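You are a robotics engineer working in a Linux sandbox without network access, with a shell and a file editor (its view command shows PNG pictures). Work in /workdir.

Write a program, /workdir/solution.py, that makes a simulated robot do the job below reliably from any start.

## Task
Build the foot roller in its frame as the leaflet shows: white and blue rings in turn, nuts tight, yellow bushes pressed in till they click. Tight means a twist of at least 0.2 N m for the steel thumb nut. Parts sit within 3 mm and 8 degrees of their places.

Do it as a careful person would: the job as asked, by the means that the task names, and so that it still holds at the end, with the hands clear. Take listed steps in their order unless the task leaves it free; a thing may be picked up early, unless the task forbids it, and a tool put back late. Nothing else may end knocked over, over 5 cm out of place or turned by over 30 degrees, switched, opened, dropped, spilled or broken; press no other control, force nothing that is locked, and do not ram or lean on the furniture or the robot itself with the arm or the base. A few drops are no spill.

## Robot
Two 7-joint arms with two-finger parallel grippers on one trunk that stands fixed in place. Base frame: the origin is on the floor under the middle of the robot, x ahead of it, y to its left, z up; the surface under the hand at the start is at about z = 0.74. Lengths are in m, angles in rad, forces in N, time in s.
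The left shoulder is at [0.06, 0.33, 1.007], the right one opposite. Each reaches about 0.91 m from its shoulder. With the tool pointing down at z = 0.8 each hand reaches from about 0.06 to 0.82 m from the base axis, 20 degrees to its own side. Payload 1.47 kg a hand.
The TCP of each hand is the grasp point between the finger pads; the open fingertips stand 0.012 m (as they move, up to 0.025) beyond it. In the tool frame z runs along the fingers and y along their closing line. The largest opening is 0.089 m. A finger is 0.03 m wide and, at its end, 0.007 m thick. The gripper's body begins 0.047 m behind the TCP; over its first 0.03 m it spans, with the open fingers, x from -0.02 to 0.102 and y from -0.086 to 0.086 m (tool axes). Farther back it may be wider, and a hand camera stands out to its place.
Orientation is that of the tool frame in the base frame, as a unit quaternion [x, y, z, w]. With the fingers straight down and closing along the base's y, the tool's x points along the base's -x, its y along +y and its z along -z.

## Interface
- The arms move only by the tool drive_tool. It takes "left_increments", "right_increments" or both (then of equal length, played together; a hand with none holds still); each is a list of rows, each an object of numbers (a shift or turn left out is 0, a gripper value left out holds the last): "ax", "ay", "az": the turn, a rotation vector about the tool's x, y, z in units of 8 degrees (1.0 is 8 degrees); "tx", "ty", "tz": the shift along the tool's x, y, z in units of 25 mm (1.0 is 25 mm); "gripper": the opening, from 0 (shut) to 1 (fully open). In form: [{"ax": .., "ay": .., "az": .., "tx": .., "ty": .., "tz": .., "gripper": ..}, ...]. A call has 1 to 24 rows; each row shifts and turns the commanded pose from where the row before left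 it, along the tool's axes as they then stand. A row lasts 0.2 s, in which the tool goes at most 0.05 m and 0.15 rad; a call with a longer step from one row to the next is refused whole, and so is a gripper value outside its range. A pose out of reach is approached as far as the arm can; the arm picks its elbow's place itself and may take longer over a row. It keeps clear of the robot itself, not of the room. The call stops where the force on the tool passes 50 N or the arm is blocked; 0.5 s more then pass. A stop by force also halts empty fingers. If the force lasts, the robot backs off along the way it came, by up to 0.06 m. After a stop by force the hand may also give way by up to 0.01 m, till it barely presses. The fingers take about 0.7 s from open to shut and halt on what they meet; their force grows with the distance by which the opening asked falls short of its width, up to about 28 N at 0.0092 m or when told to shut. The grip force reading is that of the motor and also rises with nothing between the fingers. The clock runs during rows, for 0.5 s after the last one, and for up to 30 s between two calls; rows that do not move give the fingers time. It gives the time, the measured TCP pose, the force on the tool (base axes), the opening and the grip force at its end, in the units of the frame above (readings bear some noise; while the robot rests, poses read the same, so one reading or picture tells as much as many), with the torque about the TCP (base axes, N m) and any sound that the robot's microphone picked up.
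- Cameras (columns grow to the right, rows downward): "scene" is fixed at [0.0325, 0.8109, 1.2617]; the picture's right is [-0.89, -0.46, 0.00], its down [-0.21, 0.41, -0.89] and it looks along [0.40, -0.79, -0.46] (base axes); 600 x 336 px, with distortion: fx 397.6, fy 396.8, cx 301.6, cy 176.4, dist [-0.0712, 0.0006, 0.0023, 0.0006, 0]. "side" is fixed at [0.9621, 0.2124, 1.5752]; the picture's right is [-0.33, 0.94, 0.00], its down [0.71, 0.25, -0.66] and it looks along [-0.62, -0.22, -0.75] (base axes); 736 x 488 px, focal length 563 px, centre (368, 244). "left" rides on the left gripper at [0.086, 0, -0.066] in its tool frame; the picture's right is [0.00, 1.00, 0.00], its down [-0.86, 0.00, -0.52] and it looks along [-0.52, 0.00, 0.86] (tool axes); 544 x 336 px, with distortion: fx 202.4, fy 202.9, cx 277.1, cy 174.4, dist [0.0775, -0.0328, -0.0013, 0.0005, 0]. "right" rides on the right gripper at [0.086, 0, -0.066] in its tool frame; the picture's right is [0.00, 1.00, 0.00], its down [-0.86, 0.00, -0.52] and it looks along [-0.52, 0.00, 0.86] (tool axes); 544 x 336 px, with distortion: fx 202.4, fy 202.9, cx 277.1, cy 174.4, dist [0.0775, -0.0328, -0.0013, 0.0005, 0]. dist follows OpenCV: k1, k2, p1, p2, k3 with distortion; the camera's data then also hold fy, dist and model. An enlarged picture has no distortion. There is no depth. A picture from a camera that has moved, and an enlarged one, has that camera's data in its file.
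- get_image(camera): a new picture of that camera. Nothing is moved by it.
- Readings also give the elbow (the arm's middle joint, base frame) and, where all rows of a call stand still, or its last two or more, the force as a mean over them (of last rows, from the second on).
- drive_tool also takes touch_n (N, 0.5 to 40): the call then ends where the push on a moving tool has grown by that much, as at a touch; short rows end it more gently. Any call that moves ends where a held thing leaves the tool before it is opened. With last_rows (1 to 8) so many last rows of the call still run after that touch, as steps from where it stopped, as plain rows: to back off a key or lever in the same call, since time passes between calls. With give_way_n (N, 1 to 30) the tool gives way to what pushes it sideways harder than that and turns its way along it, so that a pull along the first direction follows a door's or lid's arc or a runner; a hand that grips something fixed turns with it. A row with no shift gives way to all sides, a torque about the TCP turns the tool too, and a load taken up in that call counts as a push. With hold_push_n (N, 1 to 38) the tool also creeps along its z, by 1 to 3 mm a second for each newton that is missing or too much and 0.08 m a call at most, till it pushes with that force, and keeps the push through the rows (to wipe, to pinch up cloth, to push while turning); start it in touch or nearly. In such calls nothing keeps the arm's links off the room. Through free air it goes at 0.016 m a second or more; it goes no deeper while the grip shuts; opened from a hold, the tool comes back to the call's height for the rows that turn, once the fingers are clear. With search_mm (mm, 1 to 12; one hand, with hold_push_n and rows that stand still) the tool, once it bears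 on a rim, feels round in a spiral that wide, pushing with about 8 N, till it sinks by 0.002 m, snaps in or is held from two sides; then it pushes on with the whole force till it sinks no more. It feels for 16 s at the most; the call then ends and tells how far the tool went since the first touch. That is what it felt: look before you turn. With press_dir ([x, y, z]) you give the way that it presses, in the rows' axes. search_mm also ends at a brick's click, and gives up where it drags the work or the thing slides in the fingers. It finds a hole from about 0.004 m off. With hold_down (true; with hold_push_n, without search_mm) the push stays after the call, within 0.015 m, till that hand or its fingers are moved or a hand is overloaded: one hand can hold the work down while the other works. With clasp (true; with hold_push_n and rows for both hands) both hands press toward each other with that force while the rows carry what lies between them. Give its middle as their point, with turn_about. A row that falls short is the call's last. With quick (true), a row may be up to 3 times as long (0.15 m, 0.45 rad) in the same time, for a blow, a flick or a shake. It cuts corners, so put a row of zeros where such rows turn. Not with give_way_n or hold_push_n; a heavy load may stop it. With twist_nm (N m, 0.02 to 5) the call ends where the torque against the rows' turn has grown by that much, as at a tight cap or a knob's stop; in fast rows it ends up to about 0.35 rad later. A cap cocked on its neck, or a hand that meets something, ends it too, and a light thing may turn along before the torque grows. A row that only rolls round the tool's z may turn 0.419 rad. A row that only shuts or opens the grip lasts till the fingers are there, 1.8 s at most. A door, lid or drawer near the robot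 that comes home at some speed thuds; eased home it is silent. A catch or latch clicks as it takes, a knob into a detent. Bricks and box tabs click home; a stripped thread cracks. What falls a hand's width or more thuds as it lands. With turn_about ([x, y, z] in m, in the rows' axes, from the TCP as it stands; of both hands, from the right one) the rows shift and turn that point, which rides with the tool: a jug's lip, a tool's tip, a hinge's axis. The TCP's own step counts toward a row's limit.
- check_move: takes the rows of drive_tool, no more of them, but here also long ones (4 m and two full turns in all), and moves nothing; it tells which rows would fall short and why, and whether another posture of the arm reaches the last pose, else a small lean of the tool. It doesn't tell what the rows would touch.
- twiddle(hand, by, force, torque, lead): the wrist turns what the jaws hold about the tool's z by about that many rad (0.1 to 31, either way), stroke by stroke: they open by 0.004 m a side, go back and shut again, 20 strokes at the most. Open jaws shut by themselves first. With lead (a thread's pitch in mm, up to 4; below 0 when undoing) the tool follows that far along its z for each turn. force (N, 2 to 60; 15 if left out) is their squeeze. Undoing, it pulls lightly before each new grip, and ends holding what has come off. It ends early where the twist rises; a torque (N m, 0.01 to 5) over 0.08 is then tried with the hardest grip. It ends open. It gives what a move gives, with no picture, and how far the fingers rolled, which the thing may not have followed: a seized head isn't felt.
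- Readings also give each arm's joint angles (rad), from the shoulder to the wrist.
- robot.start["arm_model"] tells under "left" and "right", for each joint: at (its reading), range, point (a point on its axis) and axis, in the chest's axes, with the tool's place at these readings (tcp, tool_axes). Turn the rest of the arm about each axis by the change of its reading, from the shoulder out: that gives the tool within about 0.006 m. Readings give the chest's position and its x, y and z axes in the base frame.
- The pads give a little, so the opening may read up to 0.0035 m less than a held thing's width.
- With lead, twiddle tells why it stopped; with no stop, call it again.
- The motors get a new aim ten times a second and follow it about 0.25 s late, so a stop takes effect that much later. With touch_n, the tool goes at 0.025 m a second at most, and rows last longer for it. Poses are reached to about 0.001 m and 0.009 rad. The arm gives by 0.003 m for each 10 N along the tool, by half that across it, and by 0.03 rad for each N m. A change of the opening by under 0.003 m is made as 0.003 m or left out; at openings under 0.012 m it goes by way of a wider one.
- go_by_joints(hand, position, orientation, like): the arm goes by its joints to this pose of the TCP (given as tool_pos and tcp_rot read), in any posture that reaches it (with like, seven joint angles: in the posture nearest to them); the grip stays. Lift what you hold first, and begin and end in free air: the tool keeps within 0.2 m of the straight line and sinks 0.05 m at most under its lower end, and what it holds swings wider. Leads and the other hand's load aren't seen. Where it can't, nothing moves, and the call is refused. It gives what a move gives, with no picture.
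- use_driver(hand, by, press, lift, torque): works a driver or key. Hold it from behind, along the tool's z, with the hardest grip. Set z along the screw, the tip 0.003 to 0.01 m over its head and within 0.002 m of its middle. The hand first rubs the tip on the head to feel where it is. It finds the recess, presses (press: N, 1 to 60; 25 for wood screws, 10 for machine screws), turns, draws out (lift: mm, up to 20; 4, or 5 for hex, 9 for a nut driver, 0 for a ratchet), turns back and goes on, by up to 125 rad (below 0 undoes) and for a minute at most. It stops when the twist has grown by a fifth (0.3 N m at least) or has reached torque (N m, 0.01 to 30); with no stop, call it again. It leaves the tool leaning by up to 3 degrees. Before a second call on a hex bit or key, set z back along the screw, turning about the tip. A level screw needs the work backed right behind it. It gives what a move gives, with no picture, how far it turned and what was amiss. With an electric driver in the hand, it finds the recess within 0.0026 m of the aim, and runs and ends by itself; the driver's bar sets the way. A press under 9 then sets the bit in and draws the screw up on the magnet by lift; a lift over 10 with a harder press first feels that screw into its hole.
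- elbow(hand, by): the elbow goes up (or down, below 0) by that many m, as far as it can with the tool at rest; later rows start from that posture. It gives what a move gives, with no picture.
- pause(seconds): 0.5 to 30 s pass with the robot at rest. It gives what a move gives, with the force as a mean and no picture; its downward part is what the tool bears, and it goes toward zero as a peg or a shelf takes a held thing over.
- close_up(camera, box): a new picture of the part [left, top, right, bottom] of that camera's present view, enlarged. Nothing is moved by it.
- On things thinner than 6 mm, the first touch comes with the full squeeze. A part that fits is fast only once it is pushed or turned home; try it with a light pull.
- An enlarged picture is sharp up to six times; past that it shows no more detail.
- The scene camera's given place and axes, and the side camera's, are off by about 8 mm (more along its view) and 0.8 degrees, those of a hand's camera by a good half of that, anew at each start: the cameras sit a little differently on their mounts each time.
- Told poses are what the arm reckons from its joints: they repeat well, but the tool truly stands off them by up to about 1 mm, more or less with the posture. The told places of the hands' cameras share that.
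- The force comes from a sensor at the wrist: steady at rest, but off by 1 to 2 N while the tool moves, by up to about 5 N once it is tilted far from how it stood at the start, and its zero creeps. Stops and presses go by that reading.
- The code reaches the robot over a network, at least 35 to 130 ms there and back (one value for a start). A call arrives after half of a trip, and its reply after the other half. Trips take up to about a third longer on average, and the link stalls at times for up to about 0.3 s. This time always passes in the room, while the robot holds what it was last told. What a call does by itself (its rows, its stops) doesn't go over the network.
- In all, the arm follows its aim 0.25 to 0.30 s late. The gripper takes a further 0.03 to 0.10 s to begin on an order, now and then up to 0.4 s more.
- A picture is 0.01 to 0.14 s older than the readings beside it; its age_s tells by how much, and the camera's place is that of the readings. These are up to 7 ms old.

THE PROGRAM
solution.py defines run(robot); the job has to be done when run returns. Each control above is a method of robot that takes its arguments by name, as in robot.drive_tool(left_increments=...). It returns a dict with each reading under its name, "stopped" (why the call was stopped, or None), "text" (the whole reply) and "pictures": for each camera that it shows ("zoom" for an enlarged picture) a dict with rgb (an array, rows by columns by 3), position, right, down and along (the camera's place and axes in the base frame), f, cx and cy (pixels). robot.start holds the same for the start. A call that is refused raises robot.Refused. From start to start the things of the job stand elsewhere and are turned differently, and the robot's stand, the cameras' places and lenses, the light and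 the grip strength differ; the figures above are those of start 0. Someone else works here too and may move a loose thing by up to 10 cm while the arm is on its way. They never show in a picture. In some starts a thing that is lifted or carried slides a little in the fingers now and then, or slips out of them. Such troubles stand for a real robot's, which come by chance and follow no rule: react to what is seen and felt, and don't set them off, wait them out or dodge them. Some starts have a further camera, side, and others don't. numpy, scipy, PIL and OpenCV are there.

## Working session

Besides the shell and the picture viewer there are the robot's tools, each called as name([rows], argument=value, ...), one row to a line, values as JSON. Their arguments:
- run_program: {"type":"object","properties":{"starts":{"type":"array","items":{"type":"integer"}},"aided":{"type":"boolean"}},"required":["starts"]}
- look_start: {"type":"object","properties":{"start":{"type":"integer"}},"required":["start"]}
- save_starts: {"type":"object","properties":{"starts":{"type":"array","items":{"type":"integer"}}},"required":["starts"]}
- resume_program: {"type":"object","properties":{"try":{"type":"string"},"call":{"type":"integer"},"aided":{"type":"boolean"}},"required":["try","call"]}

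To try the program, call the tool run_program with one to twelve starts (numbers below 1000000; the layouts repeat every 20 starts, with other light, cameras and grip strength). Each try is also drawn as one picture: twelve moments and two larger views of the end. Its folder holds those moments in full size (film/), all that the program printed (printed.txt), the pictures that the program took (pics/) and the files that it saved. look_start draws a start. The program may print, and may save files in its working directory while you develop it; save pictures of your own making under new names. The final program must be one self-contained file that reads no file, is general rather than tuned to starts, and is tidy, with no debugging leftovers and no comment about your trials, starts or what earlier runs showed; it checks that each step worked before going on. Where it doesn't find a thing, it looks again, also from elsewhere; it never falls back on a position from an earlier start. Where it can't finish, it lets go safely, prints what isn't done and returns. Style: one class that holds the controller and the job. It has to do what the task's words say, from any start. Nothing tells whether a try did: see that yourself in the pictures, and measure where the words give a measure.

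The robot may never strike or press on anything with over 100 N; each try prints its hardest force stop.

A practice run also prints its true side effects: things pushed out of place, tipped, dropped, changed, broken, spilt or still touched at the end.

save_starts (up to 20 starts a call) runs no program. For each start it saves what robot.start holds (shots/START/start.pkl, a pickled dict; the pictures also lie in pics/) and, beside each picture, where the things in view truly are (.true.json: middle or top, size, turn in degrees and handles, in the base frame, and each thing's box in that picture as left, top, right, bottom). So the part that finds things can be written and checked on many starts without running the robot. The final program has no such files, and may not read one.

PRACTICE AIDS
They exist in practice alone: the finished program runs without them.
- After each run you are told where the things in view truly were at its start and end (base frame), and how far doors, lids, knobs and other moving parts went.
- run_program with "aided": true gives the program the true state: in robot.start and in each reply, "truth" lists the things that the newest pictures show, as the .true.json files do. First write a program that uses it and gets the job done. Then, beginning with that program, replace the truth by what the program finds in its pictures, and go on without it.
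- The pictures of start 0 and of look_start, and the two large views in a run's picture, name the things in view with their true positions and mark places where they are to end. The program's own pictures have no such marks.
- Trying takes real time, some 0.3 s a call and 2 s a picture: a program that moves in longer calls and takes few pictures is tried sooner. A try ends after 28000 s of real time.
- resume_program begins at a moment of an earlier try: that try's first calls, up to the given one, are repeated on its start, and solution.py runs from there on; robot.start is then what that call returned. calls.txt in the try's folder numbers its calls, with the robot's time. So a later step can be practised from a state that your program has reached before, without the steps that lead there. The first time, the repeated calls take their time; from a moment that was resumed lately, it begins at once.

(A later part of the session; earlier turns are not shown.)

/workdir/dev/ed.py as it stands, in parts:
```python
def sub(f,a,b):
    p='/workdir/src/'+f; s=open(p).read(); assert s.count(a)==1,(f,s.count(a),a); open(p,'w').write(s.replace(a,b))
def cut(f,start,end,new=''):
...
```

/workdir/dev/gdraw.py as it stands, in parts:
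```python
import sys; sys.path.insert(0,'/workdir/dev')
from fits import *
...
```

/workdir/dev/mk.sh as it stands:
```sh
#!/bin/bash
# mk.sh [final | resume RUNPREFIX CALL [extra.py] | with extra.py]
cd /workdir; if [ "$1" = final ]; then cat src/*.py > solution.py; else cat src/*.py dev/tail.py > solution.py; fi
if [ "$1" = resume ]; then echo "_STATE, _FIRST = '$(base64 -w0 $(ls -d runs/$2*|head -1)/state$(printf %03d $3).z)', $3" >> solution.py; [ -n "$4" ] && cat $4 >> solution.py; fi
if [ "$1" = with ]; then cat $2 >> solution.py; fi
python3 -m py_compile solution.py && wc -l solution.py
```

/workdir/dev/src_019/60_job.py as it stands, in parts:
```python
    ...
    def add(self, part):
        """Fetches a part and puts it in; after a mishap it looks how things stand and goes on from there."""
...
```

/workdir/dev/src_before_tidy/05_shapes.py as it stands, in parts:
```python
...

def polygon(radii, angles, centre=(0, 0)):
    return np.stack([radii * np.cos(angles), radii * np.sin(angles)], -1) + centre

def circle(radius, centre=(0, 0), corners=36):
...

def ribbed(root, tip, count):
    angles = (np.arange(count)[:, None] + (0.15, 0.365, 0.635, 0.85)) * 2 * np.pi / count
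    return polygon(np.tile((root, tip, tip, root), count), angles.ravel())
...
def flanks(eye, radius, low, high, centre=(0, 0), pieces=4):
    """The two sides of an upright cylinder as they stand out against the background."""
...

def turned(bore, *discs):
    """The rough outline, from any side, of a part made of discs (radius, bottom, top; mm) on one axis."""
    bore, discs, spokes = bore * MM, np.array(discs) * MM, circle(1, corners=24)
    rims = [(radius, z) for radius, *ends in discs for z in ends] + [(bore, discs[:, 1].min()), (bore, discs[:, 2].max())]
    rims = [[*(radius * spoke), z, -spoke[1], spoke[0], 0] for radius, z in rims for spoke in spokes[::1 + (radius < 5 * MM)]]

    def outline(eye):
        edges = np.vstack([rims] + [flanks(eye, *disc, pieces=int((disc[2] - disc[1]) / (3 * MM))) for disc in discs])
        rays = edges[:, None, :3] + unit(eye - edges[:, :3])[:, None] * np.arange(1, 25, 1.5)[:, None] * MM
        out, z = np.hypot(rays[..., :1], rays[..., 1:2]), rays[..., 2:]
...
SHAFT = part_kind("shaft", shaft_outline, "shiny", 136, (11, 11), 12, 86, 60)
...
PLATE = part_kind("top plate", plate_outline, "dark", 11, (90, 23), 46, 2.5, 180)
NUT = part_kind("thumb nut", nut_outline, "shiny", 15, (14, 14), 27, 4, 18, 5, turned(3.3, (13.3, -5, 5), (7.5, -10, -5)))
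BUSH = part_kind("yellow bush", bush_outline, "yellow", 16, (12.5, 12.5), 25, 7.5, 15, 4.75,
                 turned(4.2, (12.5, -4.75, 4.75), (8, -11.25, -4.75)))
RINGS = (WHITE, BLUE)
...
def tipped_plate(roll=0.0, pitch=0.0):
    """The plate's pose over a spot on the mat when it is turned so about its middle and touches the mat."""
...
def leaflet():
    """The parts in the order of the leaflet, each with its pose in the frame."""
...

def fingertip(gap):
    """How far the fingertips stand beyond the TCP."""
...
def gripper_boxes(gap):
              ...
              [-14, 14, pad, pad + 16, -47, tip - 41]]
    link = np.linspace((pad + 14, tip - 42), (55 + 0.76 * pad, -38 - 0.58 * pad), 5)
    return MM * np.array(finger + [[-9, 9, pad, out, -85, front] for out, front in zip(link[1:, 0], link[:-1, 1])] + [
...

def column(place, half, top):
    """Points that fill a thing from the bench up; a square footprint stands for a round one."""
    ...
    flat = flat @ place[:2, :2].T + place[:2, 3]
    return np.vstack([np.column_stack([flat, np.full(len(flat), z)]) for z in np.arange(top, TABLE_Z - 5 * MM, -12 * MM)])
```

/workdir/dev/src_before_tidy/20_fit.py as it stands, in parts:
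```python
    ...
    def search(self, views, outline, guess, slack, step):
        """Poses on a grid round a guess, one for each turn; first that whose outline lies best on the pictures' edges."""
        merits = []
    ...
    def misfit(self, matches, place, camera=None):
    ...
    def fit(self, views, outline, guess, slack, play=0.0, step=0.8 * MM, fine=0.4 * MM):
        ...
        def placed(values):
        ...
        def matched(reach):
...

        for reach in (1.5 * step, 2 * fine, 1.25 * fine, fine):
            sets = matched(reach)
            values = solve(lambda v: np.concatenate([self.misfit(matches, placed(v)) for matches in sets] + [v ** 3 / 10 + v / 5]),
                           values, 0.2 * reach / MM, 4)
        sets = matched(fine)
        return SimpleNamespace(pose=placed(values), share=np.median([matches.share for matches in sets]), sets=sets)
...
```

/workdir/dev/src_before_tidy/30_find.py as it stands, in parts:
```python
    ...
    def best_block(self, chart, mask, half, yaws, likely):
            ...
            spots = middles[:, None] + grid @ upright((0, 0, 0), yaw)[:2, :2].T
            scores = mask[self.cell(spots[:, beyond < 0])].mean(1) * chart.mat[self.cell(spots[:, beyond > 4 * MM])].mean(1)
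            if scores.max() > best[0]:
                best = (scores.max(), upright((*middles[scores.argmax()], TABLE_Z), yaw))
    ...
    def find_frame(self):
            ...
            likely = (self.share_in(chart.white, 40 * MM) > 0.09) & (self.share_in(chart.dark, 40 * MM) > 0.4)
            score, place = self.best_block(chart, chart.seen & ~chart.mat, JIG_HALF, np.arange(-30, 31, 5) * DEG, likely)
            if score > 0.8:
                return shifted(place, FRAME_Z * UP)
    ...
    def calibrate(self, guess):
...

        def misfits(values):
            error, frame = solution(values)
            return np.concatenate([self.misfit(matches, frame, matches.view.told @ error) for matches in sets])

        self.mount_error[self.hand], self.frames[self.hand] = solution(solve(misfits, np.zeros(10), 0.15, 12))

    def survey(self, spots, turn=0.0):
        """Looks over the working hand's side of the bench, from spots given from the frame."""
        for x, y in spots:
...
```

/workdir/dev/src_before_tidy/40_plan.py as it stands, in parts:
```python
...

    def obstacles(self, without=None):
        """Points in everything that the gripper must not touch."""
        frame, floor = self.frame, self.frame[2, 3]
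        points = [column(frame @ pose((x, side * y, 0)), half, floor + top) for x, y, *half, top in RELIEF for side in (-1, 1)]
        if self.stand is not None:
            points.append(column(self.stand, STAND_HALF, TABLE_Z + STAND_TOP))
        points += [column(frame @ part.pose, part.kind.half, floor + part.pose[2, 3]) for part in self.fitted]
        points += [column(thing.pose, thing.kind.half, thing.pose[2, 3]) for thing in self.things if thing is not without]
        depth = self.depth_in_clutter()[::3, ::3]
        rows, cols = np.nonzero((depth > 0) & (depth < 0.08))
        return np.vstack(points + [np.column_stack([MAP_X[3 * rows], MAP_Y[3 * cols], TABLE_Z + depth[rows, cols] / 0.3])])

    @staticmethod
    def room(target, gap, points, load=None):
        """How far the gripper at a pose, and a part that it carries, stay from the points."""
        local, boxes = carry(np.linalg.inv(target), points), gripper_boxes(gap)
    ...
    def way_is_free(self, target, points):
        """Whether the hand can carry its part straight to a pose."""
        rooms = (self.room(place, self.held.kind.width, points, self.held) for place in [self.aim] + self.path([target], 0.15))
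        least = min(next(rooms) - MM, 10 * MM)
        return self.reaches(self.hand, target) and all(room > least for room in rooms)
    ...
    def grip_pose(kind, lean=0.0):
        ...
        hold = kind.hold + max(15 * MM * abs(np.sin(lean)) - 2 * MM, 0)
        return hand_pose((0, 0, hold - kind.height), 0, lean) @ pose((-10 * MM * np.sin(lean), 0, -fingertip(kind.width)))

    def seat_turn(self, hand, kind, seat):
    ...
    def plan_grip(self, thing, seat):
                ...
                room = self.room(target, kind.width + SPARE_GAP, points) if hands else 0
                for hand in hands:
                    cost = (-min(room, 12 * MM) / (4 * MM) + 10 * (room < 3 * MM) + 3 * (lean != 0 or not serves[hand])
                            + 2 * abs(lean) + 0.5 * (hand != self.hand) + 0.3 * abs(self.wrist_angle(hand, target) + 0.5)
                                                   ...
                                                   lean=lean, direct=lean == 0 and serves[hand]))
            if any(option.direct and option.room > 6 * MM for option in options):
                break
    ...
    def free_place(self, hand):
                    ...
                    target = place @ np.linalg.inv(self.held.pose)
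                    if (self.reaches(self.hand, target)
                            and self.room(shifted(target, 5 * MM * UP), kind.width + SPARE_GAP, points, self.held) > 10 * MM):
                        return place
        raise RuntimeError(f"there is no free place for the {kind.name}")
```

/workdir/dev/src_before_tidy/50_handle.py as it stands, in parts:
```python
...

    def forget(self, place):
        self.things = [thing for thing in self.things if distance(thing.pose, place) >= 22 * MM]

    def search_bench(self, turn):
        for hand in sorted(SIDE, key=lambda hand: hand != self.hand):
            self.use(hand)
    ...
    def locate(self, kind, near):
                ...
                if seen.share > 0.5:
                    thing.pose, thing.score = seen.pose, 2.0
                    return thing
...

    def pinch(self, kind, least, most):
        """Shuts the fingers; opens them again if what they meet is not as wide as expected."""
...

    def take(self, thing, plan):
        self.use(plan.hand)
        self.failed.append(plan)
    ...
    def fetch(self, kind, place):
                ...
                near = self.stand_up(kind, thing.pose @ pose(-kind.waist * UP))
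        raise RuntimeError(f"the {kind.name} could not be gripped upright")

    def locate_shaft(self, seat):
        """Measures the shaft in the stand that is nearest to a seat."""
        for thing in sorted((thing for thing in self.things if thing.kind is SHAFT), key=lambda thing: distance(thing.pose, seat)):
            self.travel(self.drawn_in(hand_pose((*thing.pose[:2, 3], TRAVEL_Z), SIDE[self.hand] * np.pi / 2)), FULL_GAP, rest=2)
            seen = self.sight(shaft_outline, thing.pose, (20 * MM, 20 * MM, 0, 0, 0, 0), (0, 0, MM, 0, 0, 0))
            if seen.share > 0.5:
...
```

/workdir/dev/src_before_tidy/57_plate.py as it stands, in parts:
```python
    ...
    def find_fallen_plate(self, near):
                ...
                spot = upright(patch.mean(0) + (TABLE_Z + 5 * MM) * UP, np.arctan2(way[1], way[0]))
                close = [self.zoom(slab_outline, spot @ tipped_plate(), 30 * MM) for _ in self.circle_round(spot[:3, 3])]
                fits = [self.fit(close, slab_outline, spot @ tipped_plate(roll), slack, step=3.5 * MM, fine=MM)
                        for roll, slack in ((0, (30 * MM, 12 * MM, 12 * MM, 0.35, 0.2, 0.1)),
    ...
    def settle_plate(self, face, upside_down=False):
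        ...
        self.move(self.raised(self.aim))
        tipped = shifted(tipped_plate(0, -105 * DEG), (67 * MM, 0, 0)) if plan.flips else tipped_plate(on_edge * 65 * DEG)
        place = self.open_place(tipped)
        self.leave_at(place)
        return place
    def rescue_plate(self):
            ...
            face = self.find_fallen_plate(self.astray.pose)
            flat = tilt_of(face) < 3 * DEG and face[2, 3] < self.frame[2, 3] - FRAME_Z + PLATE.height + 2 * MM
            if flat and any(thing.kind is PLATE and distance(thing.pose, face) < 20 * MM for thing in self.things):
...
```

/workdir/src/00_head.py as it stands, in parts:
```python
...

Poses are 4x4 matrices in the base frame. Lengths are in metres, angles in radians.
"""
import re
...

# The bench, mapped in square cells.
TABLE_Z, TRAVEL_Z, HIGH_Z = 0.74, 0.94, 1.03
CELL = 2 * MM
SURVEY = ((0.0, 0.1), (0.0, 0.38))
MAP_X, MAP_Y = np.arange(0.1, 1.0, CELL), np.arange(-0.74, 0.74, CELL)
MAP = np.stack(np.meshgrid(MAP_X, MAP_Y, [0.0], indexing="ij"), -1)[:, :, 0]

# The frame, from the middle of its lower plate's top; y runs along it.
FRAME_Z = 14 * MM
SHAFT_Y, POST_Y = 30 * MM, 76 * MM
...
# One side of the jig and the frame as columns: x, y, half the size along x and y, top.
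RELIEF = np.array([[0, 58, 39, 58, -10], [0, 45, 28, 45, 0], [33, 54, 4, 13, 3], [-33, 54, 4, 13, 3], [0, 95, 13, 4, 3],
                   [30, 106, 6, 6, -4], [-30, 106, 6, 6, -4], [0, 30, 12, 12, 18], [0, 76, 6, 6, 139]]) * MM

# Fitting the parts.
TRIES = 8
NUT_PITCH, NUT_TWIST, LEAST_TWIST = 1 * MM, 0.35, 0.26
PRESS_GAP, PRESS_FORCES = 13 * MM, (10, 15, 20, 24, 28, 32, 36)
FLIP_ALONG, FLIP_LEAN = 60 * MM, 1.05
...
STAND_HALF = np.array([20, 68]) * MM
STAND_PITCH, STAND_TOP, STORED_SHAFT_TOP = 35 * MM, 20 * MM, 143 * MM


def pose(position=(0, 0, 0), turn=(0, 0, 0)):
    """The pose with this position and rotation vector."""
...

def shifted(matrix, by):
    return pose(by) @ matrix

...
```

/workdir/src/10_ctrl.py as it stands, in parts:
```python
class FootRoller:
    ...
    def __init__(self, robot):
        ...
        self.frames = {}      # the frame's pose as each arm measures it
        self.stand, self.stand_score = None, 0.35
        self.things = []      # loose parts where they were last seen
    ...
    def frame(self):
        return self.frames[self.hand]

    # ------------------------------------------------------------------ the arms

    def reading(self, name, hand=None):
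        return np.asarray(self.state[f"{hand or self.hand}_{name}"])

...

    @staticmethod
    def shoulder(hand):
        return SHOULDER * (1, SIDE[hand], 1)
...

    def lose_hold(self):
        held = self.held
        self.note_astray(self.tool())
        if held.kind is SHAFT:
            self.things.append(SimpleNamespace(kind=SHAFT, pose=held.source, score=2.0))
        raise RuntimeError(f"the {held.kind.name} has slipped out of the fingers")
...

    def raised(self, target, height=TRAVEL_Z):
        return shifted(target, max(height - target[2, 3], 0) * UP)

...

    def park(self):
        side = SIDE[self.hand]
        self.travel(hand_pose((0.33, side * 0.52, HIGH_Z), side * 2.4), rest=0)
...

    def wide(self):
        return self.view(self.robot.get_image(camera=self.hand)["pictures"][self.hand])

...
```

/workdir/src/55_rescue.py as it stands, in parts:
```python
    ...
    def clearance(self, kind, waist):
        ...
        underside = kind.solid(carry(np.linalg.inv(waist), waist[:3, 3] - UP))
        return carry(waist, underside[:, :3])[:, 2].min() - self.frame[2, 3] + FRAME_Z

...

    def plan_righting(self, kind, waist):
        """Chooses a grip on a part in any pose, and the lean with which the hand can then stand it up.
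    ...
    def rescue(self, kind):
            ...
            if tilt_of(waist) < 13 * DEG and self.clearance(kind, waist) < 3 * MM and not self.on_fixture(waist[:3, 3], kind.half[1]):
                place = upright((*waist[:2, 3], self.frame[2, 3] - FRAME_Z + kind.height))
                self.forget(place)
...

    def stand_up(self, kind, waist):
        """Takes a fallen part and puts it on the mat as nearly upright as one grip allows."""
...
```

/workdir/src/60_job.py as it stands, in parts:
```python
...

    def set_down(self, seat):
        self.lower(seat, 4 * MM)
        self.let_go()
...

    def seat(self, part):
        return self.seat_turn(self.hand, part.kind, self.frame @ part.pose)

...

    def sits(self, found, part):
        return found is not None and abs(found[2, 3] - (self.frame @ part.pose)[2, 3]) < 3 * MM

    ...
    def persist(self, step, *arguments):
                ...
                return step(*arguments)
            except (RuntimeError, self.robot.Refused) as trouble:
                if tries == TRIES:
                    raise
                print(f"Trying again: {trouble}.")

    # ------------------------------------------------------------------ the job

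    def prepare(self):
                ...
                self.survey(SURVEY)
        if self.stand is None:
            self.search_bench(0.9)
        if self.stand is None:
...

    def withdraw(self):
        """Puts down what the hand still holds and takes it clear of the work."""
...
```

```bash
cd /workdir; python3 - <<'E'
import sys; sys.path.insert(0,'/workdir/dev'); from ed import *
sub('00_head.py','(10, 15, 20, 24, 28, 32, 36)','(18, 27, 36)')
sub('00_head.py','''Poses are 4x4 matrices in the base frame. Lengths are in metres, angles in radians.
''','''Each hand's camera is first calibrated on the frame. Loose parts are then found by their colour and measured by
fitting their outlines to close pictures: on the mat, in the fingers, and once more on their seats.
A part that falls is sought, stood up and fetched again.

Poses are 4x4 matrices in the base frame. Lengths are in metres, angles in radians, forces in newtons.
''')
sub('00_head.py','''# The bench, mapped in square cells.
TABLE_Z, TRAVEL_Z, HIGH_Z = 0.74, 0.94, 1.03
CELL = 2 * MM
SURVEY = ((0.0, 0.1), (0.0, 0.38))
''','''# The bench, the heights at which the tool crosses it, and its map of square cells.
TABLE_Z, TRAVEL_Z, HIGH_Z = 0.74, 0.94, 1.03
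SURVEY = ((0.0, 0.1), (0.0, 0.38))
CELL = 2 * MM
''')
sub('00_head.py','''RELIEF = np.array([[0, 58, 39, 58, -10], [0, 45, 28, 45, 0], [33, 54, 4, 13, 3], [-33, 54, 4, 13, 3], [0, 95, 13, 4, 3],
                   [30, 106, 6, 6, -4], [-30, 106, 6, 6, -4], [0, 30, 12, 12, 18], [0, 76, 6, 6, 139]]) * MM
''','''RELIEF = MM * np.array([[0, 58, 39, 58, -10], [0, 45, 28, 45, 0], [33, 54, 4, 13, 3], [-33, 54, 4, 13, 3],
                        [0, 95, 13, 4, 3], [30, 106, 6, 6, -4], [-30, 106, 6, 6, -4],
                        [0, 30, 12, 12, 18], [0, 76, 6, 6, 139]])
''')
sub('00_head.py','# Fitting the parts.\n','# Putting the parts in; twists are in N m.\n')
sub('00_head.py','def pose(position=(0, 0, 0)','''# ---------------------------------------------------------------------- geometry

def pose(position=(0, 0, 0)''')

cut('05_shapes.py','def turned(','    def outline(eye):','''def turned(bore, *discs):
    """The rough outline, from any side, of a part made of discs (radius, bottom, top; mm) on one axis."""
    bore, discs = bore * MM, np.array(discs) * MM
    circles = [(radius, z) for radius, *ends in discs for z in ends]
    circles += [(bore, discs[:, 1].min()), (bore, discs[:, 2].max())]
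    rims = [[radius * x, radius * y, z, -y, x, 0]
            for radius, z in circles for x, y in circle(1, corners=24)[::2 if radius < 5 * MM else 1]]

''')
sub('05_shapes.py','''        edges = np.vstack([rims] + [flanks(eye, *disc, pieces=int((disc[2] - disc[1]) / (3 * MM))) for disc in discs])
''','''        sides = [flanks(eye, radius, low, high, pieces=int((high - low) / (3 * MM))) for radius, low, high in discs]
        edges = np.vstack([rims] + sides)
''')
sub('05_shapes.py','''27, 4, 18, 5, turned(3.3,''','''27, 4, 18, 5,
                turned(3.3,''')
sub('05_shapes.py','''def fingertip(gap):''','''# ---------------------------------------------------------------------- the room that things take

def fingertip(gap):''')
cut('05_shapes.py','''    link = np.linspace((pad''','def column','''    bend = np.linspace((pad + 14, tip - 42), (55 + 0.76 * pad, -38 - 0.58 * pad), 5)
    link = [[-9, 9, pad, out, -85, front] for out, front in zip(bend[1:, 0], bend[:-1, 1])]
    body = [[-25, 28, 0, 54, -80, -47], [-32, 33, 0, 54, -115, -75], [-39, 39, 0, 54, -170, -115],
            [-58, 0, 0, 18, -116, -77], [0, 110, 0, 18, -115, -63], [-60, 60, 0, 60, -300, -170]]
    return MM * np.array(finger + link + body)


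''')
sub('05_shapes.py','''    return np.vstack([np.column_stack([flat, np.full(len(flat), z)]) for z in np.arange(top, TABLE_Z - 5 * MM, -12 * MM)])''',
'''    levels = np.arange(top, TABLE_Z - 5 * MM, -12 * MM)
    return np.vstack([np.column_stack([flat, np.full(len(flat), z)]) for z in levels])''')

sub('20_fit.py','''"""Poses on a grid round a guess, one for each turn; first that whose outline lies best on the pictures' edges."""''','''"""Poses on a grid round a guess, one for each turn, in the order of how well the outline lies on edges."""''')
sub('20_fit.py','''        for reach in (1.5 * step, 2 * fine, 1.25 * fine, fine):
            sets = matched(reach)
            values = solve(lambda v: np.concatenate([self.misfit(matches, placed(v)) for matches in sets] + [v ** 3 / 10 + v / 5]),
                           values, 0.2 * reach / MM, 4)
''','''        def misfits(values):
            pull_to_guess = values ** 3 / 10 + values / 5
            return np.concatenate([self.misfit(matches, placed(values)) for matches in sets] + [pull_to_guess])

        for reach in (1.5 * step, 2 * fine, 1.25 * fine, fine):
            sets = matched(reach)
            values = solve(misfits, values, 0.2 * reach / MM, 4)
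''')

sub('30_find.py','''            scores = mask[self.cell(spots[:, beyond < 0])].mean(1) * chart.mat[self.cell(spots[:, beyond > 4 * MM])].mean(1)
''','''            within, around = self.cell(spots[:, beyond < 0]), self.cell(spots[:, beyond > 4 * MM])
            scores = mask[within].mean(1) * chart.mat[around].mean(1)
''')
sub('30_find.py','''            score, place = self.best_block(chart, chart.seen & ~chart.mat, JIG_HALF, np.arange(-30, 31, 5) * DEG, likely)
''','''            yaws = np.arange(-30, 31, 5) * DEG
            score, place = self.best_block(chart, chart.seen & ~chart.mat, JIG_HALF, yaws, likely)
''')

cut('40_plan.py','    def obstacles','    @staticmethod\n    def room','''    def obstacles(self, without=None):
        """Points in everything that the gripper must not touch."""
        frame, floor = self.frame, self.frame[2, 3]
        columns = [(frame @ pose((x, side * y, 0)), half, floor + top)
                   for x, y, *half, top in RELIEF for side in (-1, 1)]
        if self.stand is not None:
            columns.append((self.stand, STAND_HALF, TABLE_Z + STAND_TOP))
        columns += [(frame @ part.pose, part.kind.half, floor + part.pose[2, 3]) for part in self.fitted]
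        columns += [(thing.pose, thing.kind.half, thing.pose[2, 3]) for thing in self.things if thing is not without]
        depth = self.depth_in_clutter()[::3, ::3]
        rows, cols = np.nonzero((depth > 0) & (depth < 0.08))
        slope = np.column_stack([MAP_X[3 * rows], MAP_Y[3 * cols], TABLE_Z + depth[rows, cols] / 0.3])
        return np.vstack([column(*sizes) for sizes in columns] + [slope])

''')
sub('40_plan.py','''        rooms = (self.room(place, self.held.kind.width, points, self.held) for place in [self.aim] + self.path([target], 0.15))
''','''        way = [self.aim] + self.path([target], 0.15)
        rooms = (self.room(place, self.held.kind.width, points, self.held) for place in way)
''')
sub('40_plan.py','''        return hand_pose((0, 0, hold - kind.height), 0, lean) @ pose((-10 * MM * np.sin(lean), 0, -fingertip(kind.width)))
''','''        tips = hand_pose((0, 0, hold - kind.height), 0, lean)
        return tips @ pose((-10 * MM * np.sin(lean), 0, -fingertip(kind.width)))
''')
cut('40_plan.py','''                for hand in hands:
                    cost''','''            if any(option.direct''','''                askew = abs(wrap(yaw_of(place) - yaw_of(self.stand) - np.pi / 2, np.pi)) if kind is SHAFT else 0
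                for hand in hands:
                    direct = lean == 0 and serves[hand]
                    crowding = 10 * (room < 3 * MM) - min(room, 12 * MM) / (4 * MM)
                    strain = 2 * abs(lean) + 0.3 * abs(self.wrist_angle(hand, target) + 0.5)
                    crossing = max(-SIDE[hand] * (place[1, 3] - self.frame[1, 3]), 0)
                    cost = crowding + strain + 4 * askew + 10 * crossing + 3 * (not direct) + (hand != self.hand) / 2
                    options.append(SimpleNamespace(cost=cost, room=room, hand=hand, place=place, target=target,
                                                   lean=lean, direct=direct))
''')
sub('40_plan.py','''                    if (self.reaches(self.hand, target)
                            and self.room(shifted(target, 5 * MM * UP), kind.width + SPARE_GAP, points, self.held) > 10 * MM):
''','''                    just_over = shifted(target, 5 * MM * UP)
                    if (self.reaches(self.hand, target)
                            and self.room(just_over, kind.width + SPARE_GAP, points, self.held) > 10 * MM):
''')

cut('50_handle.py','''        for thing in sorted((thing for''','''            seen = self.sight(shaft_outline''','''        shafts = [thing for thing in self.things if thing.kind is SHAFT]
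        for thing in sorted(shafts, key=lambda thing: distance(thing.pose, seat)):
            over = hand_pose((*thing.pose[:2, 3], TRAVEL_Z), SIDE[self.hand] * np.pi / 2)
            self.travel(self.drawn_in(over), FULL_GAP, rest=2)
''')

cut('55_rescue.py','    def plan_righting','    def stand_up','''    def righting_grips(self, kind, waist):
        """Yields the ways to hold a part in any pose: the tool's pose, and how it is to lean to stand the part up.

        A grip that is not across the part's rim cannot stand it up, but can move it into the open.
        """
        axis, middle = waist[:3, 2], waist[:3, 3]
        rim_line = middle + axis * kind.waist * np.linspace(-1, 1, 7)[:, None]
        yaws = np.arctan2(axis[1], axis[0]) + np.arange(24) * 15 * DEG
        for yaw, lean in product(yaws, (-0.5, -0.25, 0, 0.25, 0.45, 0.85)):
            centred, askew = hand_pose(middle, yaw, lean), abs(axis[:2] @ polygon(1, yaw + np.pi / 2))
            width = 2 * kind.half[1] * np.sqrt(1 - askew ** 2) + kind.height * askew
            turn = np.arctan2(axis @ centred[:3, 0], -axis @ centred[:3, 2])
            turn = wrap(turn - 0.3, np.pi) + 0.3 if kind in RINGS else turn
            righted = np.clip(turn, -0.5, 1.0) if askew < 0.3 else 0.0
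            left_to_do = 6 * abs(turn - righted) + askew if askew < 0.3 else 25 - 3 * askew
            strain = 0.3 * abs(lean) + 2 * (lean > 0.5)
            failures = self.failures(self.hand, centred @ pose(-fingertip(width) * UP))
            for aside, bite in product(np.arange(-12, 13, 4) * MM, np.array([-3, -1, 1, 3, 5, 7]) * MM):
                offset = pose((aside, 0, bite - fingertip(width)))
                target, grip = centred @ offset, hand_pose((0, 0, 0), 0, righted) @ offset
                x, _, z = carry(np.linalg.inv(target), rim_line).T
                cover = np.minimum(15 * MM - np.abs(x), fingertip(width) - z).clip(0, 5 * MM).mean()
                if cover > 1.5 * MM and self.reaches(self.hand, target):
                    tips = carry(grip, [(x, 0, fingertip(width)) for x in (-15 * MM, 15 * MM)])
                    fall = max(kind.waist - kind.height - tips[:, 2].min(), 0)
                    cost = left_to_do + strain + 10 * failures + (fall / 10 - cover / 2) / MM
                    yield SimpleNamespace(cost=cost, hand=self.hand, lean=lean, target=target, width=width,
                                          grip=shifted(grip, (fall - kind.waist) * UP))

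    def plan_righting(self, kind, waist):
        """Chooses the best grip on a fallen part for which there is room."""
        ground = column(pose(waist[:3, 3]), (0.1, 0.11), self.bench_z)
        points = np.vstack([self.obstacles(), ground])
        points, options = points[np.linalg.norm(points - waist[:3, 3], axis=1) < 0.3], []
        for option in self.righting_grips(kind, waist):
            room = self.room(option.target, option.width + SPARE_GAP, points)
            if room > 1.5 * MM:
                option.cost -= min(room, 5 * MM) / (3 * MM)
                options.append(option)
        return min(options, key=lambda option: option.cost, default=None)

    def rescue(self, kind):
        """Finds the part that has gone astray and sees to it that it lies flat on the open mat."""
        for _ in range(6):
            waist = self.find_fallen(kind, self.astray.pose, self.astray.others)
            flat = tilt_of(waist) < 13 * DEG and self.clearance(kind, waist) < 3 * MM
            if flat and not self.on_fixture(waist[:3, 3], kind.half[1]):
                place = upright((*waist[:2, 3], self.bench_z + kind.height))
                self.forget(place)
                self.things.append(SimpleNamespace(kind=kind, pose=place, score=MEASURED))
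                self.astray = None
                return
            self.stand_up(kind, waist)
        raise RuntimeError(f"the {kind.name} does not stay upright")

''')
sub('10_ctrl.py','''        return self.frames[self.hand]
''','''        return self.frames[self.hand]

    @property
    def bench_z(self):
        return self.frame[2, 3] - FRAME_Z
''')
sub('55_rescue.py','.min() - self.frame[2, 3] + FRAME_Z','.min() - self.bench_z')
sub('40_plan.py','self.frame[2, 3] - FRAME_Z + kind.height','self.bench_z + kind.height')
sub('57_plate.py','self.frame[2, 3] - FRAME_Z + PLATE.height','self.bench_z + PLATE.height')
sub('00_head.py','''
# The frame, from''','''MEASURED = 2.0  # the score of a part seen from close by; a wide picture gives 1 at most

# The frame, from''')
import re
for f in ('10_ctrl.py','50_handle.py','60_job.py'):
    p='/workdir/src/'+f; s=open(p).read(); s=s.replace('score=2.0','score=MEASURED').replace('seen.pose, 2.0','seen.pose, MEASURED'); open(p,'w').write(s)
sub('57_plate.py','''                close = [self.zoom(slab_outline, spot @ tipped_plate(), 30 * MM) for _ in self.circle_round(spot[:3, 3])]
''','''                lying = spot @ tipped_plate()
                close = [self.zoom(slab_outline, lying, 30 * MM) for _ in self.circle_round(spot[:3, 3])]
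''')
sub('57_plate.py','''        tipped = shifted(tipped_plate(0, -105 * DEG), (67 * MM, 0, 0)) if plan.flips else tipped_plate(on_edge * 65 * DEG)
        place = self.open_place(tipped)
''','''        if plan.flips:
            place = self.open_place(shifted(tipped_plate(pitch=-105 * DEG), (67 * MM, 0, 0)))
        else:
            place = self.open_place(tipped_plate(roll=on_edge * 65 * DEG))
''')
E
dev/mk.sh final; awk 'length>120{print FILENAME":"FNR": "$0}' src/*.py; grep -n "FRAME_Z\|2\.0" src/*.py | cut -c1-150
cat > dev/unused.py <<'E'
import ast,re,collections
s=open('/workdir/solution.py').read(); t=ast.parse(s)
words=collections.Counter(re.findall(r'[A-Za-z_]\w*',s))
names=set()
for n in ast.walk(t):
    if isinstance(n,(ast.FunctionDef,)): names.add(n.name)
    if isinstance(n,ast.Name) and isinstance(n.ctx,ast.Store): names.add(n.id)
    if isinstance(n,ast.alias): names.add(n.asname or n.name)
    if isinstance(n,ast.arg): names.add(n.arg)
print('once:',[n for n in names if words[n]<2])
for f in ast.walk(t):
    if isinstance(f,ast.FunctionDef):
        st={n.id for n in ast.walk(f) if isinstance(n,ast.Name) and isinstance(n.ctx,ast.Store)}|{a.arg for a in f.args.args}
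        ld={n.id for n in ast.walk(f) if isinstance(n,ast.Name) and isinstance(n.ctx,ast.Load)}
        if st-ld-{'_','self'}: print(f.name,st-ld-{'_','self'})
import builtins
defined=names|set(dir(builtins))|{'FootRoller','trouble'}
print('undefined:',{n.id for n in ast.walk(t) if isinstance(n,ast.Name) and n.id not in defined})
meths={f.name for f in ast.walk(t) if isinstance(f,ast.FunctionDef)}|{n.attr for n in ast.walk(t) if isinstance(n,ast.Attribute) and isinstance(n.ctx,ast.Store)}
print('self?:',{n.attr for n in ast.walk(t) if isinstance(n,ast.Attribute) and isinstance(n.value,ast.Name) and n.value.id=='self'}-meths)
print('nodoc:',[f.name for f in ast.walk(t) if isinstance(f,ast.FunctionDef) and not ast.get_docstring(f)])
E
python3 dev/unused.py
```

```text
1550 solution.py
src/00_head.py:39:MEASURED = 2.0  # the score of a part seen from close by; a wide picture gives 1 at most
src/00_head.py:42:FRAME_Z = 14 * MM
src/05_shapes.py:102:        bush = circle(12.03 * MM, centre)
src/05_shapes.py:104:                  flanks(eye, 12.03 * MM, 0, 13.45 * MM, centre),
src/10_ctrl.py:28:        return self.frame[2, 3] - FRAME_Z
src/20_fit.py:56:        offsets = np.linspace(-1, 1, 25) * max(reach * scale, 2.0)
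src/20_fit.py:63:        peaks = (here >= before) & (here > after) & (here > 2.0) & (here > 1.3 * along[:, 1:-1])
src/30_find.py:116:                return shifted(place, FRAME_Z * UP)
once: ['run', '__init__']
undefined: set()
self?: set()
nodoc: ['shifted', 'turn_of', 'yaw_of', 'tilt_of', 'wrap', 'unit', 'polygon', 'circle', 'rectangle', 'ribbed', 'hexagon_hole', 'blue_outline', 'white_outline', 'nut_outline', 'bush_outline', 'plate_outline', 'shaft_outline', 'run', 'outline', '__init__', 'frame', 'bench_z', 'reading', 'shoulder', 'lose_hold', 'grip', 'raised', 'park', 'told_camera', 'wide', 'forget', 'search_bench', 'take', 'set_down', 'seat', 'sits', 'placed', 'matched', 'misfits', 'solution', 'misfits', 'nearest']
```

```bash
cd /workdir; grep -a -h "TROUBLE" runs/0[0-3]*/log.txt | grep -a -i "shaft\|longer" | cut -c1-90 | sort | uniq -c | sort -rn | head -12; python3 - <<'E'
import sys; sys.path.insert(0,'/workdir/dev'); from ed import *
cut('50_handle.py','    def locate_shaft',None,'')
sub('50_handle.py','''        raise RuntimeError(f"the {kind.name} could not be gripped upright")

''','''        raise RuntimeError(f"the {kind.name} could not be gripped upright")
''')
sub('50_handle.py','''    def pinch(self''','''    def note_shafts(self):
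        """Notes a shaft in each hole of the stand, if that has been found."""
        self.things = [thing for thing in self.things if thing.kind is not SHAFT]
        for end in (-1, 1) if self.stand is not None else ():
            place = self.stand @ upright((0, end * STAND_PITCH, STORED_SHAFT_TOP), np.pi / 2)
            self.things.append(SimpleNamespace(kind=SHAFT, pose=place, score=MEASURED))

    def locate_shaft(self, seat):
        """Measures the shaft in the stand that is nearest to a seat; if it sees none, it seeks the stand anew."""
        hand = self.hand
        for turn in (None, 0.9, -0.9):
            if turn is not None:
                self.stand_score = LEAST_STAND_SCORE
                self.search_bench(turn)
                self.note_shafts()
                self.use(hand)
            shafts = [thing for thing in self.things if thing.kind is SHAFT]
            for thing in sorted(shafts, key=lambda thing: distance(thing.pose, seat)):
                over = hand_pose((*thing.pose[:2, 3], TRAVEL_Z), SIDE[hand] * np.pi / 2)
                self.travel(self.drawn_in(over), FULL_GAP, rest=2)
                seen = self.sight(shaft_outline, thing.pose, (20 * MM, 20 * MM, 0, 0, 0, 0), (0, 0, MM, 0, 0, 0))
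                if seen.share > 0.5:
                    thing.pose = seen.pose
                    return thing
                self.forget(thing.pose)
        raise RuntimeError("no shaft stands in the shafts' stand")

    def pinch(self''')
cut('60_job.py','''        if self.stand is None:
            self.search_bench(0.9)''','    def withdraw','''        self.note_shafts()

''')
sub('10_ctrl.py','self.stand, self.stand_score = None, 0.35','self.stand, self.stand_score = None, LEAST_STAND_SCORE')
sub('00_head.py','''35 * MM, 20 * MM, 143 * MM
''','''35 * MM, 20 * MM, 143 * MM
LEAST_STAND_SCORE = 0.35
''')
sub('60_job.py','''        except (RuntimeError, self.robot.Refused) as trouble:
            left = ", ".join(part.kind.name for part in parts[len(self.fitted):])
            print(f"Stopped because {trouble}. Not done: {left}.")
        try:
            self.persist(self.withdraw)
        except (RuntimeError, self.robot.Refused) as trouble:
''','''        except Exception as trouble:  # whatever ends the work, the hand still has to let go and withdraw
            left = ", ".join(part.kind.name for part in parts[len(self.fitted):])
            print(f"Stopped because {trouble}. Not done: {left}.")
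        try:
            self.persist(self.withdraw)
        except (RuntimeError, self.robot.Refused) as trouble:
''')
# short docstrings
for f,a,d in (
 ('00_head.py','def shifted(matrix, by):\n','The pose moved along the base axes.'),
 ('05_shapes.py','def polygon(radii, angles, centre=(0, 0)):\n','Flat points at these radii and angles from a centre.'),
 ('05_shapes.py','def ribbed(root, tip, count):\n','The corners of a rim with so many ribs.'),
 ('10_ctrl.py','    def lose_hold(self):\n','Notes that the held part is gone, and breaks off the step.'),
 ('10_ctrl.py','    def raised(self, target, height=TRAVEL_Z):\n','The pose, lifted to a height if it is lower.'),
 ('10_ctrl.py','    def park(self):\n','Takes the hand up and aside, clear of the work and the other hand.'),
 ('10_ctrl.py','    def wide(self):\n',"The whole view of the working hand's camera."),
 ('50_handle.py','    def forget(self, place):\n','Strikes what was noted at a place off the list of loose parts.'),
 ('50_handle.py','    def search_bench(self, turn):\n','Looks over the whole bench with both hands, their cameras turned by so much.'),
 ('50_handle.py','    def take(self, thing, plan):\n','Grips a part as planned and lifts it; the plan counts as failed till the part is held.'),
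 ('60_job.py','    def set_down(self, seat):\n','Lowers a shaft or the plate onto its seat and lets go.'),
 ('60_job.py','    def sits(self, found, part):\n',"Whether a part that was found on its spindle is down on its seat."),
 ('60_job.py','    def seat(self, part):\n',"A part's seat, turned to suit the working hand."),
 ):
    ind=' '*(len(a)-len(a.lstrip())+4); sub(f,a,a+f'{ind}"""{d}"""\n')
E
dev/mk.sh final; python3 dev/unused.py; awk 'length>120' solution.py; grep -n -B3 -A3 "fallen parts" solution.py
cat > dev/x9.py <<'E'
def _PRE(job):
    real = FootRoller.prepare
    def prepare(self):
        real(self); self.stand = shifted(self.stand, (0, 0.2, 0)); self.note_shafts()
    FootRoller.prepare = prepare
    full = leaflet(); globals()["leaflet"] = lambda: full[:3]
E
dev/mk.sh with dev/x9.py
```

```text
     12 TROUBLE Trying again: the fallen shaft was not found.
     10 TROUBLE Trying again: the blue ring is no longer where it was.
      9 TROUBLE Trying again: the white ring is no longer where it was.
      6 TROUBLE Trying again: the shaft has slipped out of the fingers.
      5 TROUBLE Trying again: there is no room to grip the fallen shaft.
      4 TROUBLE the white ring is no longer where it was
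      4 TROUBLE the shaft did not go in
      3 TROUBLE the yellow bush is no longer where it was
      3 TROUBLE the blue ring is no longer where it was
      2 TROUBLE the thumb nut is no longer where it was
      2 TROUBLE the shaft is no longer where it was
      2 TROUBLE the fingers did not close on the shaft
1573 solution.py
once: ['__init__', 'run']
undefined: set()
self?: set()
nodoc: ['turn_of', 'yaw_of', 'tilt_of', 'wrap', 'unit', 'circle', 'rectangle', 'hexagon_hole', 'blue_outline', 'white_outline', 'nut_outline', 'bush_outline', 'plate_outline', 'shaft_outline', 'run', 'outline', '__init__', 'frame', 'bench_z', 'reading', 'shoulder', 'grip', 'told_camera', 'placed', 'matched', 'misfits', 'solution', 'misfits', 'nearest']
1140-                near = self.stand_up(kind, thing.pose @ pose(-kind.waist * UP))
1141-        raise RuntimeError(f"the {kind.name} could not be gripped upright")
1142-
1143:    # ------------------------------------------------------------------ fallen parts
1144-
1145-    def circle_round(self, point):
1146-        """Takes the camera to four sides of a point, on the arm nearer to it; yields a wide view from each."""
1682 solution.py
```

```bash
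cd /workdir; grep -a -l "shaft is no longer\|did not close on the shaft\|shaft did not go in" runs/*/log.txt; f=$(grep -a -l "shaft is no longer" runs/*/log.txt | head -1); grep -a -B8 "shaft is no longer" $f | sed 's/ F\[.*//' | cut -c1-170 | head -22
```

```text
runs/011_start2/log.txt
runs/017_start4/log.txt
runs/019_start24/log.txt
RECOVER [] call 85
  #86 drive r t151 r6  p[508.3, -72.1, 970.4]
  #87 drive r t153 r2  p[508.2, -72.1, 970.2]
 things th88(302,-100) bl98(382,-490) to90(456,284) wh96(400,106) wh96(556,336) wh77(738,20) wh95(740,120) sh200(376,-97) bl86(516,-258) wh96(436,-104) wh96(640,12) bl87(
  #89 drive r t155 r3  p[505.8, -79.7, 939.8]
 fit27 on_spindle shaft 0.55 d[0.4, 1.4, 8.1, -0.4, 1.9, 0.0] at[507.3, -79.6, 900.7]
  #91 drive r t156 r4  p[507.1, -78.6, 947.8]
 fit28 close_on shaft 0.38 d[-0.9, 0.6, 1.3, -0.0, 0.0, -0.0] at[507.9, -78.8, 902.0]
TROUBLE the shaft is no longer where it was
RECOVER [] call 92
  #93 drive r t158 r2  p[506.9, -79.2, 969.9]
  #94 drive r t159 r2  p[506.9, -79.3, 969.9]
 things th88(302,-100) bl98(382,-490) to90(456,284) wh96(400,106) wh96(556,336) wh77(738,20) wh95(740,120) sh200(376,-97) wh96(438,-104) wh96(640,10) bl77(518,-258) bl84(
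 fit29 on_spindle shaft 0.62 d[1.1, 2.0, 10.1, -0.7, 2.2, 0.0] at[507.9, -80.3, 902.8]
  #97 drive r t162 r3  p[507.4, -79.1, 949.3]
 fit30 close_on shaft 0.45 d[-1.4, 0.3, 0.0, 0.0, 0.0, 0.0] at[508.2, -78.9, 902.9]
TROUBLE the shaft is no longer where it was
```

run_program(starts=[5], aided=true)

```text
start 5: the program ran to its end; ended at 254 s after 124 calls; force stops 0; side effects: none; picture: runs/038_start5/film.png
truly, at the start (base frame, m): hexagon shaft middle [0.325, 0.085, 0.815], turned -90.0 degrees; knobbed ring middle [0.545, 0.284, 0.749], turned -124.0 degrees; ribbed ring middle [0.413, -0.221, 0.749], turned -120.0 degrees; knobbed ring middle [0.538, 0.112, 0.749], turned 128.0 degrees; ribbed ring middle [0.559, -0.074, 0.749], turned 171.0 degrees; knobbed ring middle [0.581, 0.418, 0.749], turned 112.0 degrees; hexagon shaft middle [0.325, 0.015, 0.815], turned -90.0 degrees; ribbed ring middle [0.296, -0.212, 0.749], turned -142.0 degrees; knobbed ring middle [0.303, -0.094, 0.749], turned -120.0 degrees; ribbed ring middle [0.339, -0.348, 0.749], turned -162.0 degrees; knobbed ring middle [0.424, 0.22, 0.749], turned 120.0 degrees; ribbed ring middle [0.524, -0.453, 0.749], turned -23.0 degrees; side plate middle [0.338, 0.355, 0.745], turned -85.0 degrees; flanged bush middle [0.259, 0.045, 0.748], turned 113.0 degrees; steel thumb nut middle [0.423, -0.298, 0.747], turned -108.0 degrees; flanged bush middle [0.382, 0.104, 0.748], turned -177.0 degrees
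truly, at the end (base frame, m): hexagon shaft middle [0.455, 0.08, 0.823], turned -90.0 degrees; knobbed ring middle [0.545, 0.284, 0.749], turned -124.0 degrees; ribbed ring middle [0.413, -0.221, 0.749], turned -120.0 degrees; knobbed ring middle [0.538, 0.112, 0.749], turned 128.0 degrees; ribbed ring middle [0.455, 0.021, 0.781], turned 180.0 degrees; knobbed ring middle [0.581, 0.418, 0.749], turned 112.0 degrees; hexagon shaft middle [0.455, 0.02, 0.823], turned -90.0 degrees; ribbed ring middle [0.296, -0.212, 0.749], turned -142.0 degrees; knobbed ring middle [0.303, -0.094, 0.749], turned -120.0 degrees; ribbed ring middle [0.339, -0.348, 0.749], turned -162.0 degrees; knobbed ring middle [0.424, 0.22, 0.749], turned 120.0 degrees; ribbed ring middle [0.524, -0.453, 0.749], turned -23.0 degrees; side plate middle [0.338, 0.355, 0.745], turned -85.0 degrees; flanged bush middle [0.259, 0.045, 0.748], turned 113.0 degrees; steel thumb nut middle [0.423, -0.298, 0.747], turned -108.0 degrees; flanged bush middle [0.382, 0.104, 0.748], turned -177.0 degrees
fitted 3 calls 124
```

```bash
cd /workdir; dev/mk.sh; rm -rf dev/src_tidy1; cp -r src dev/src_tidy1; df -h /workdir | tail -1
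```

```text
1676 solution.py
/dev/vda        252G  8.8G   73G  11% /
```

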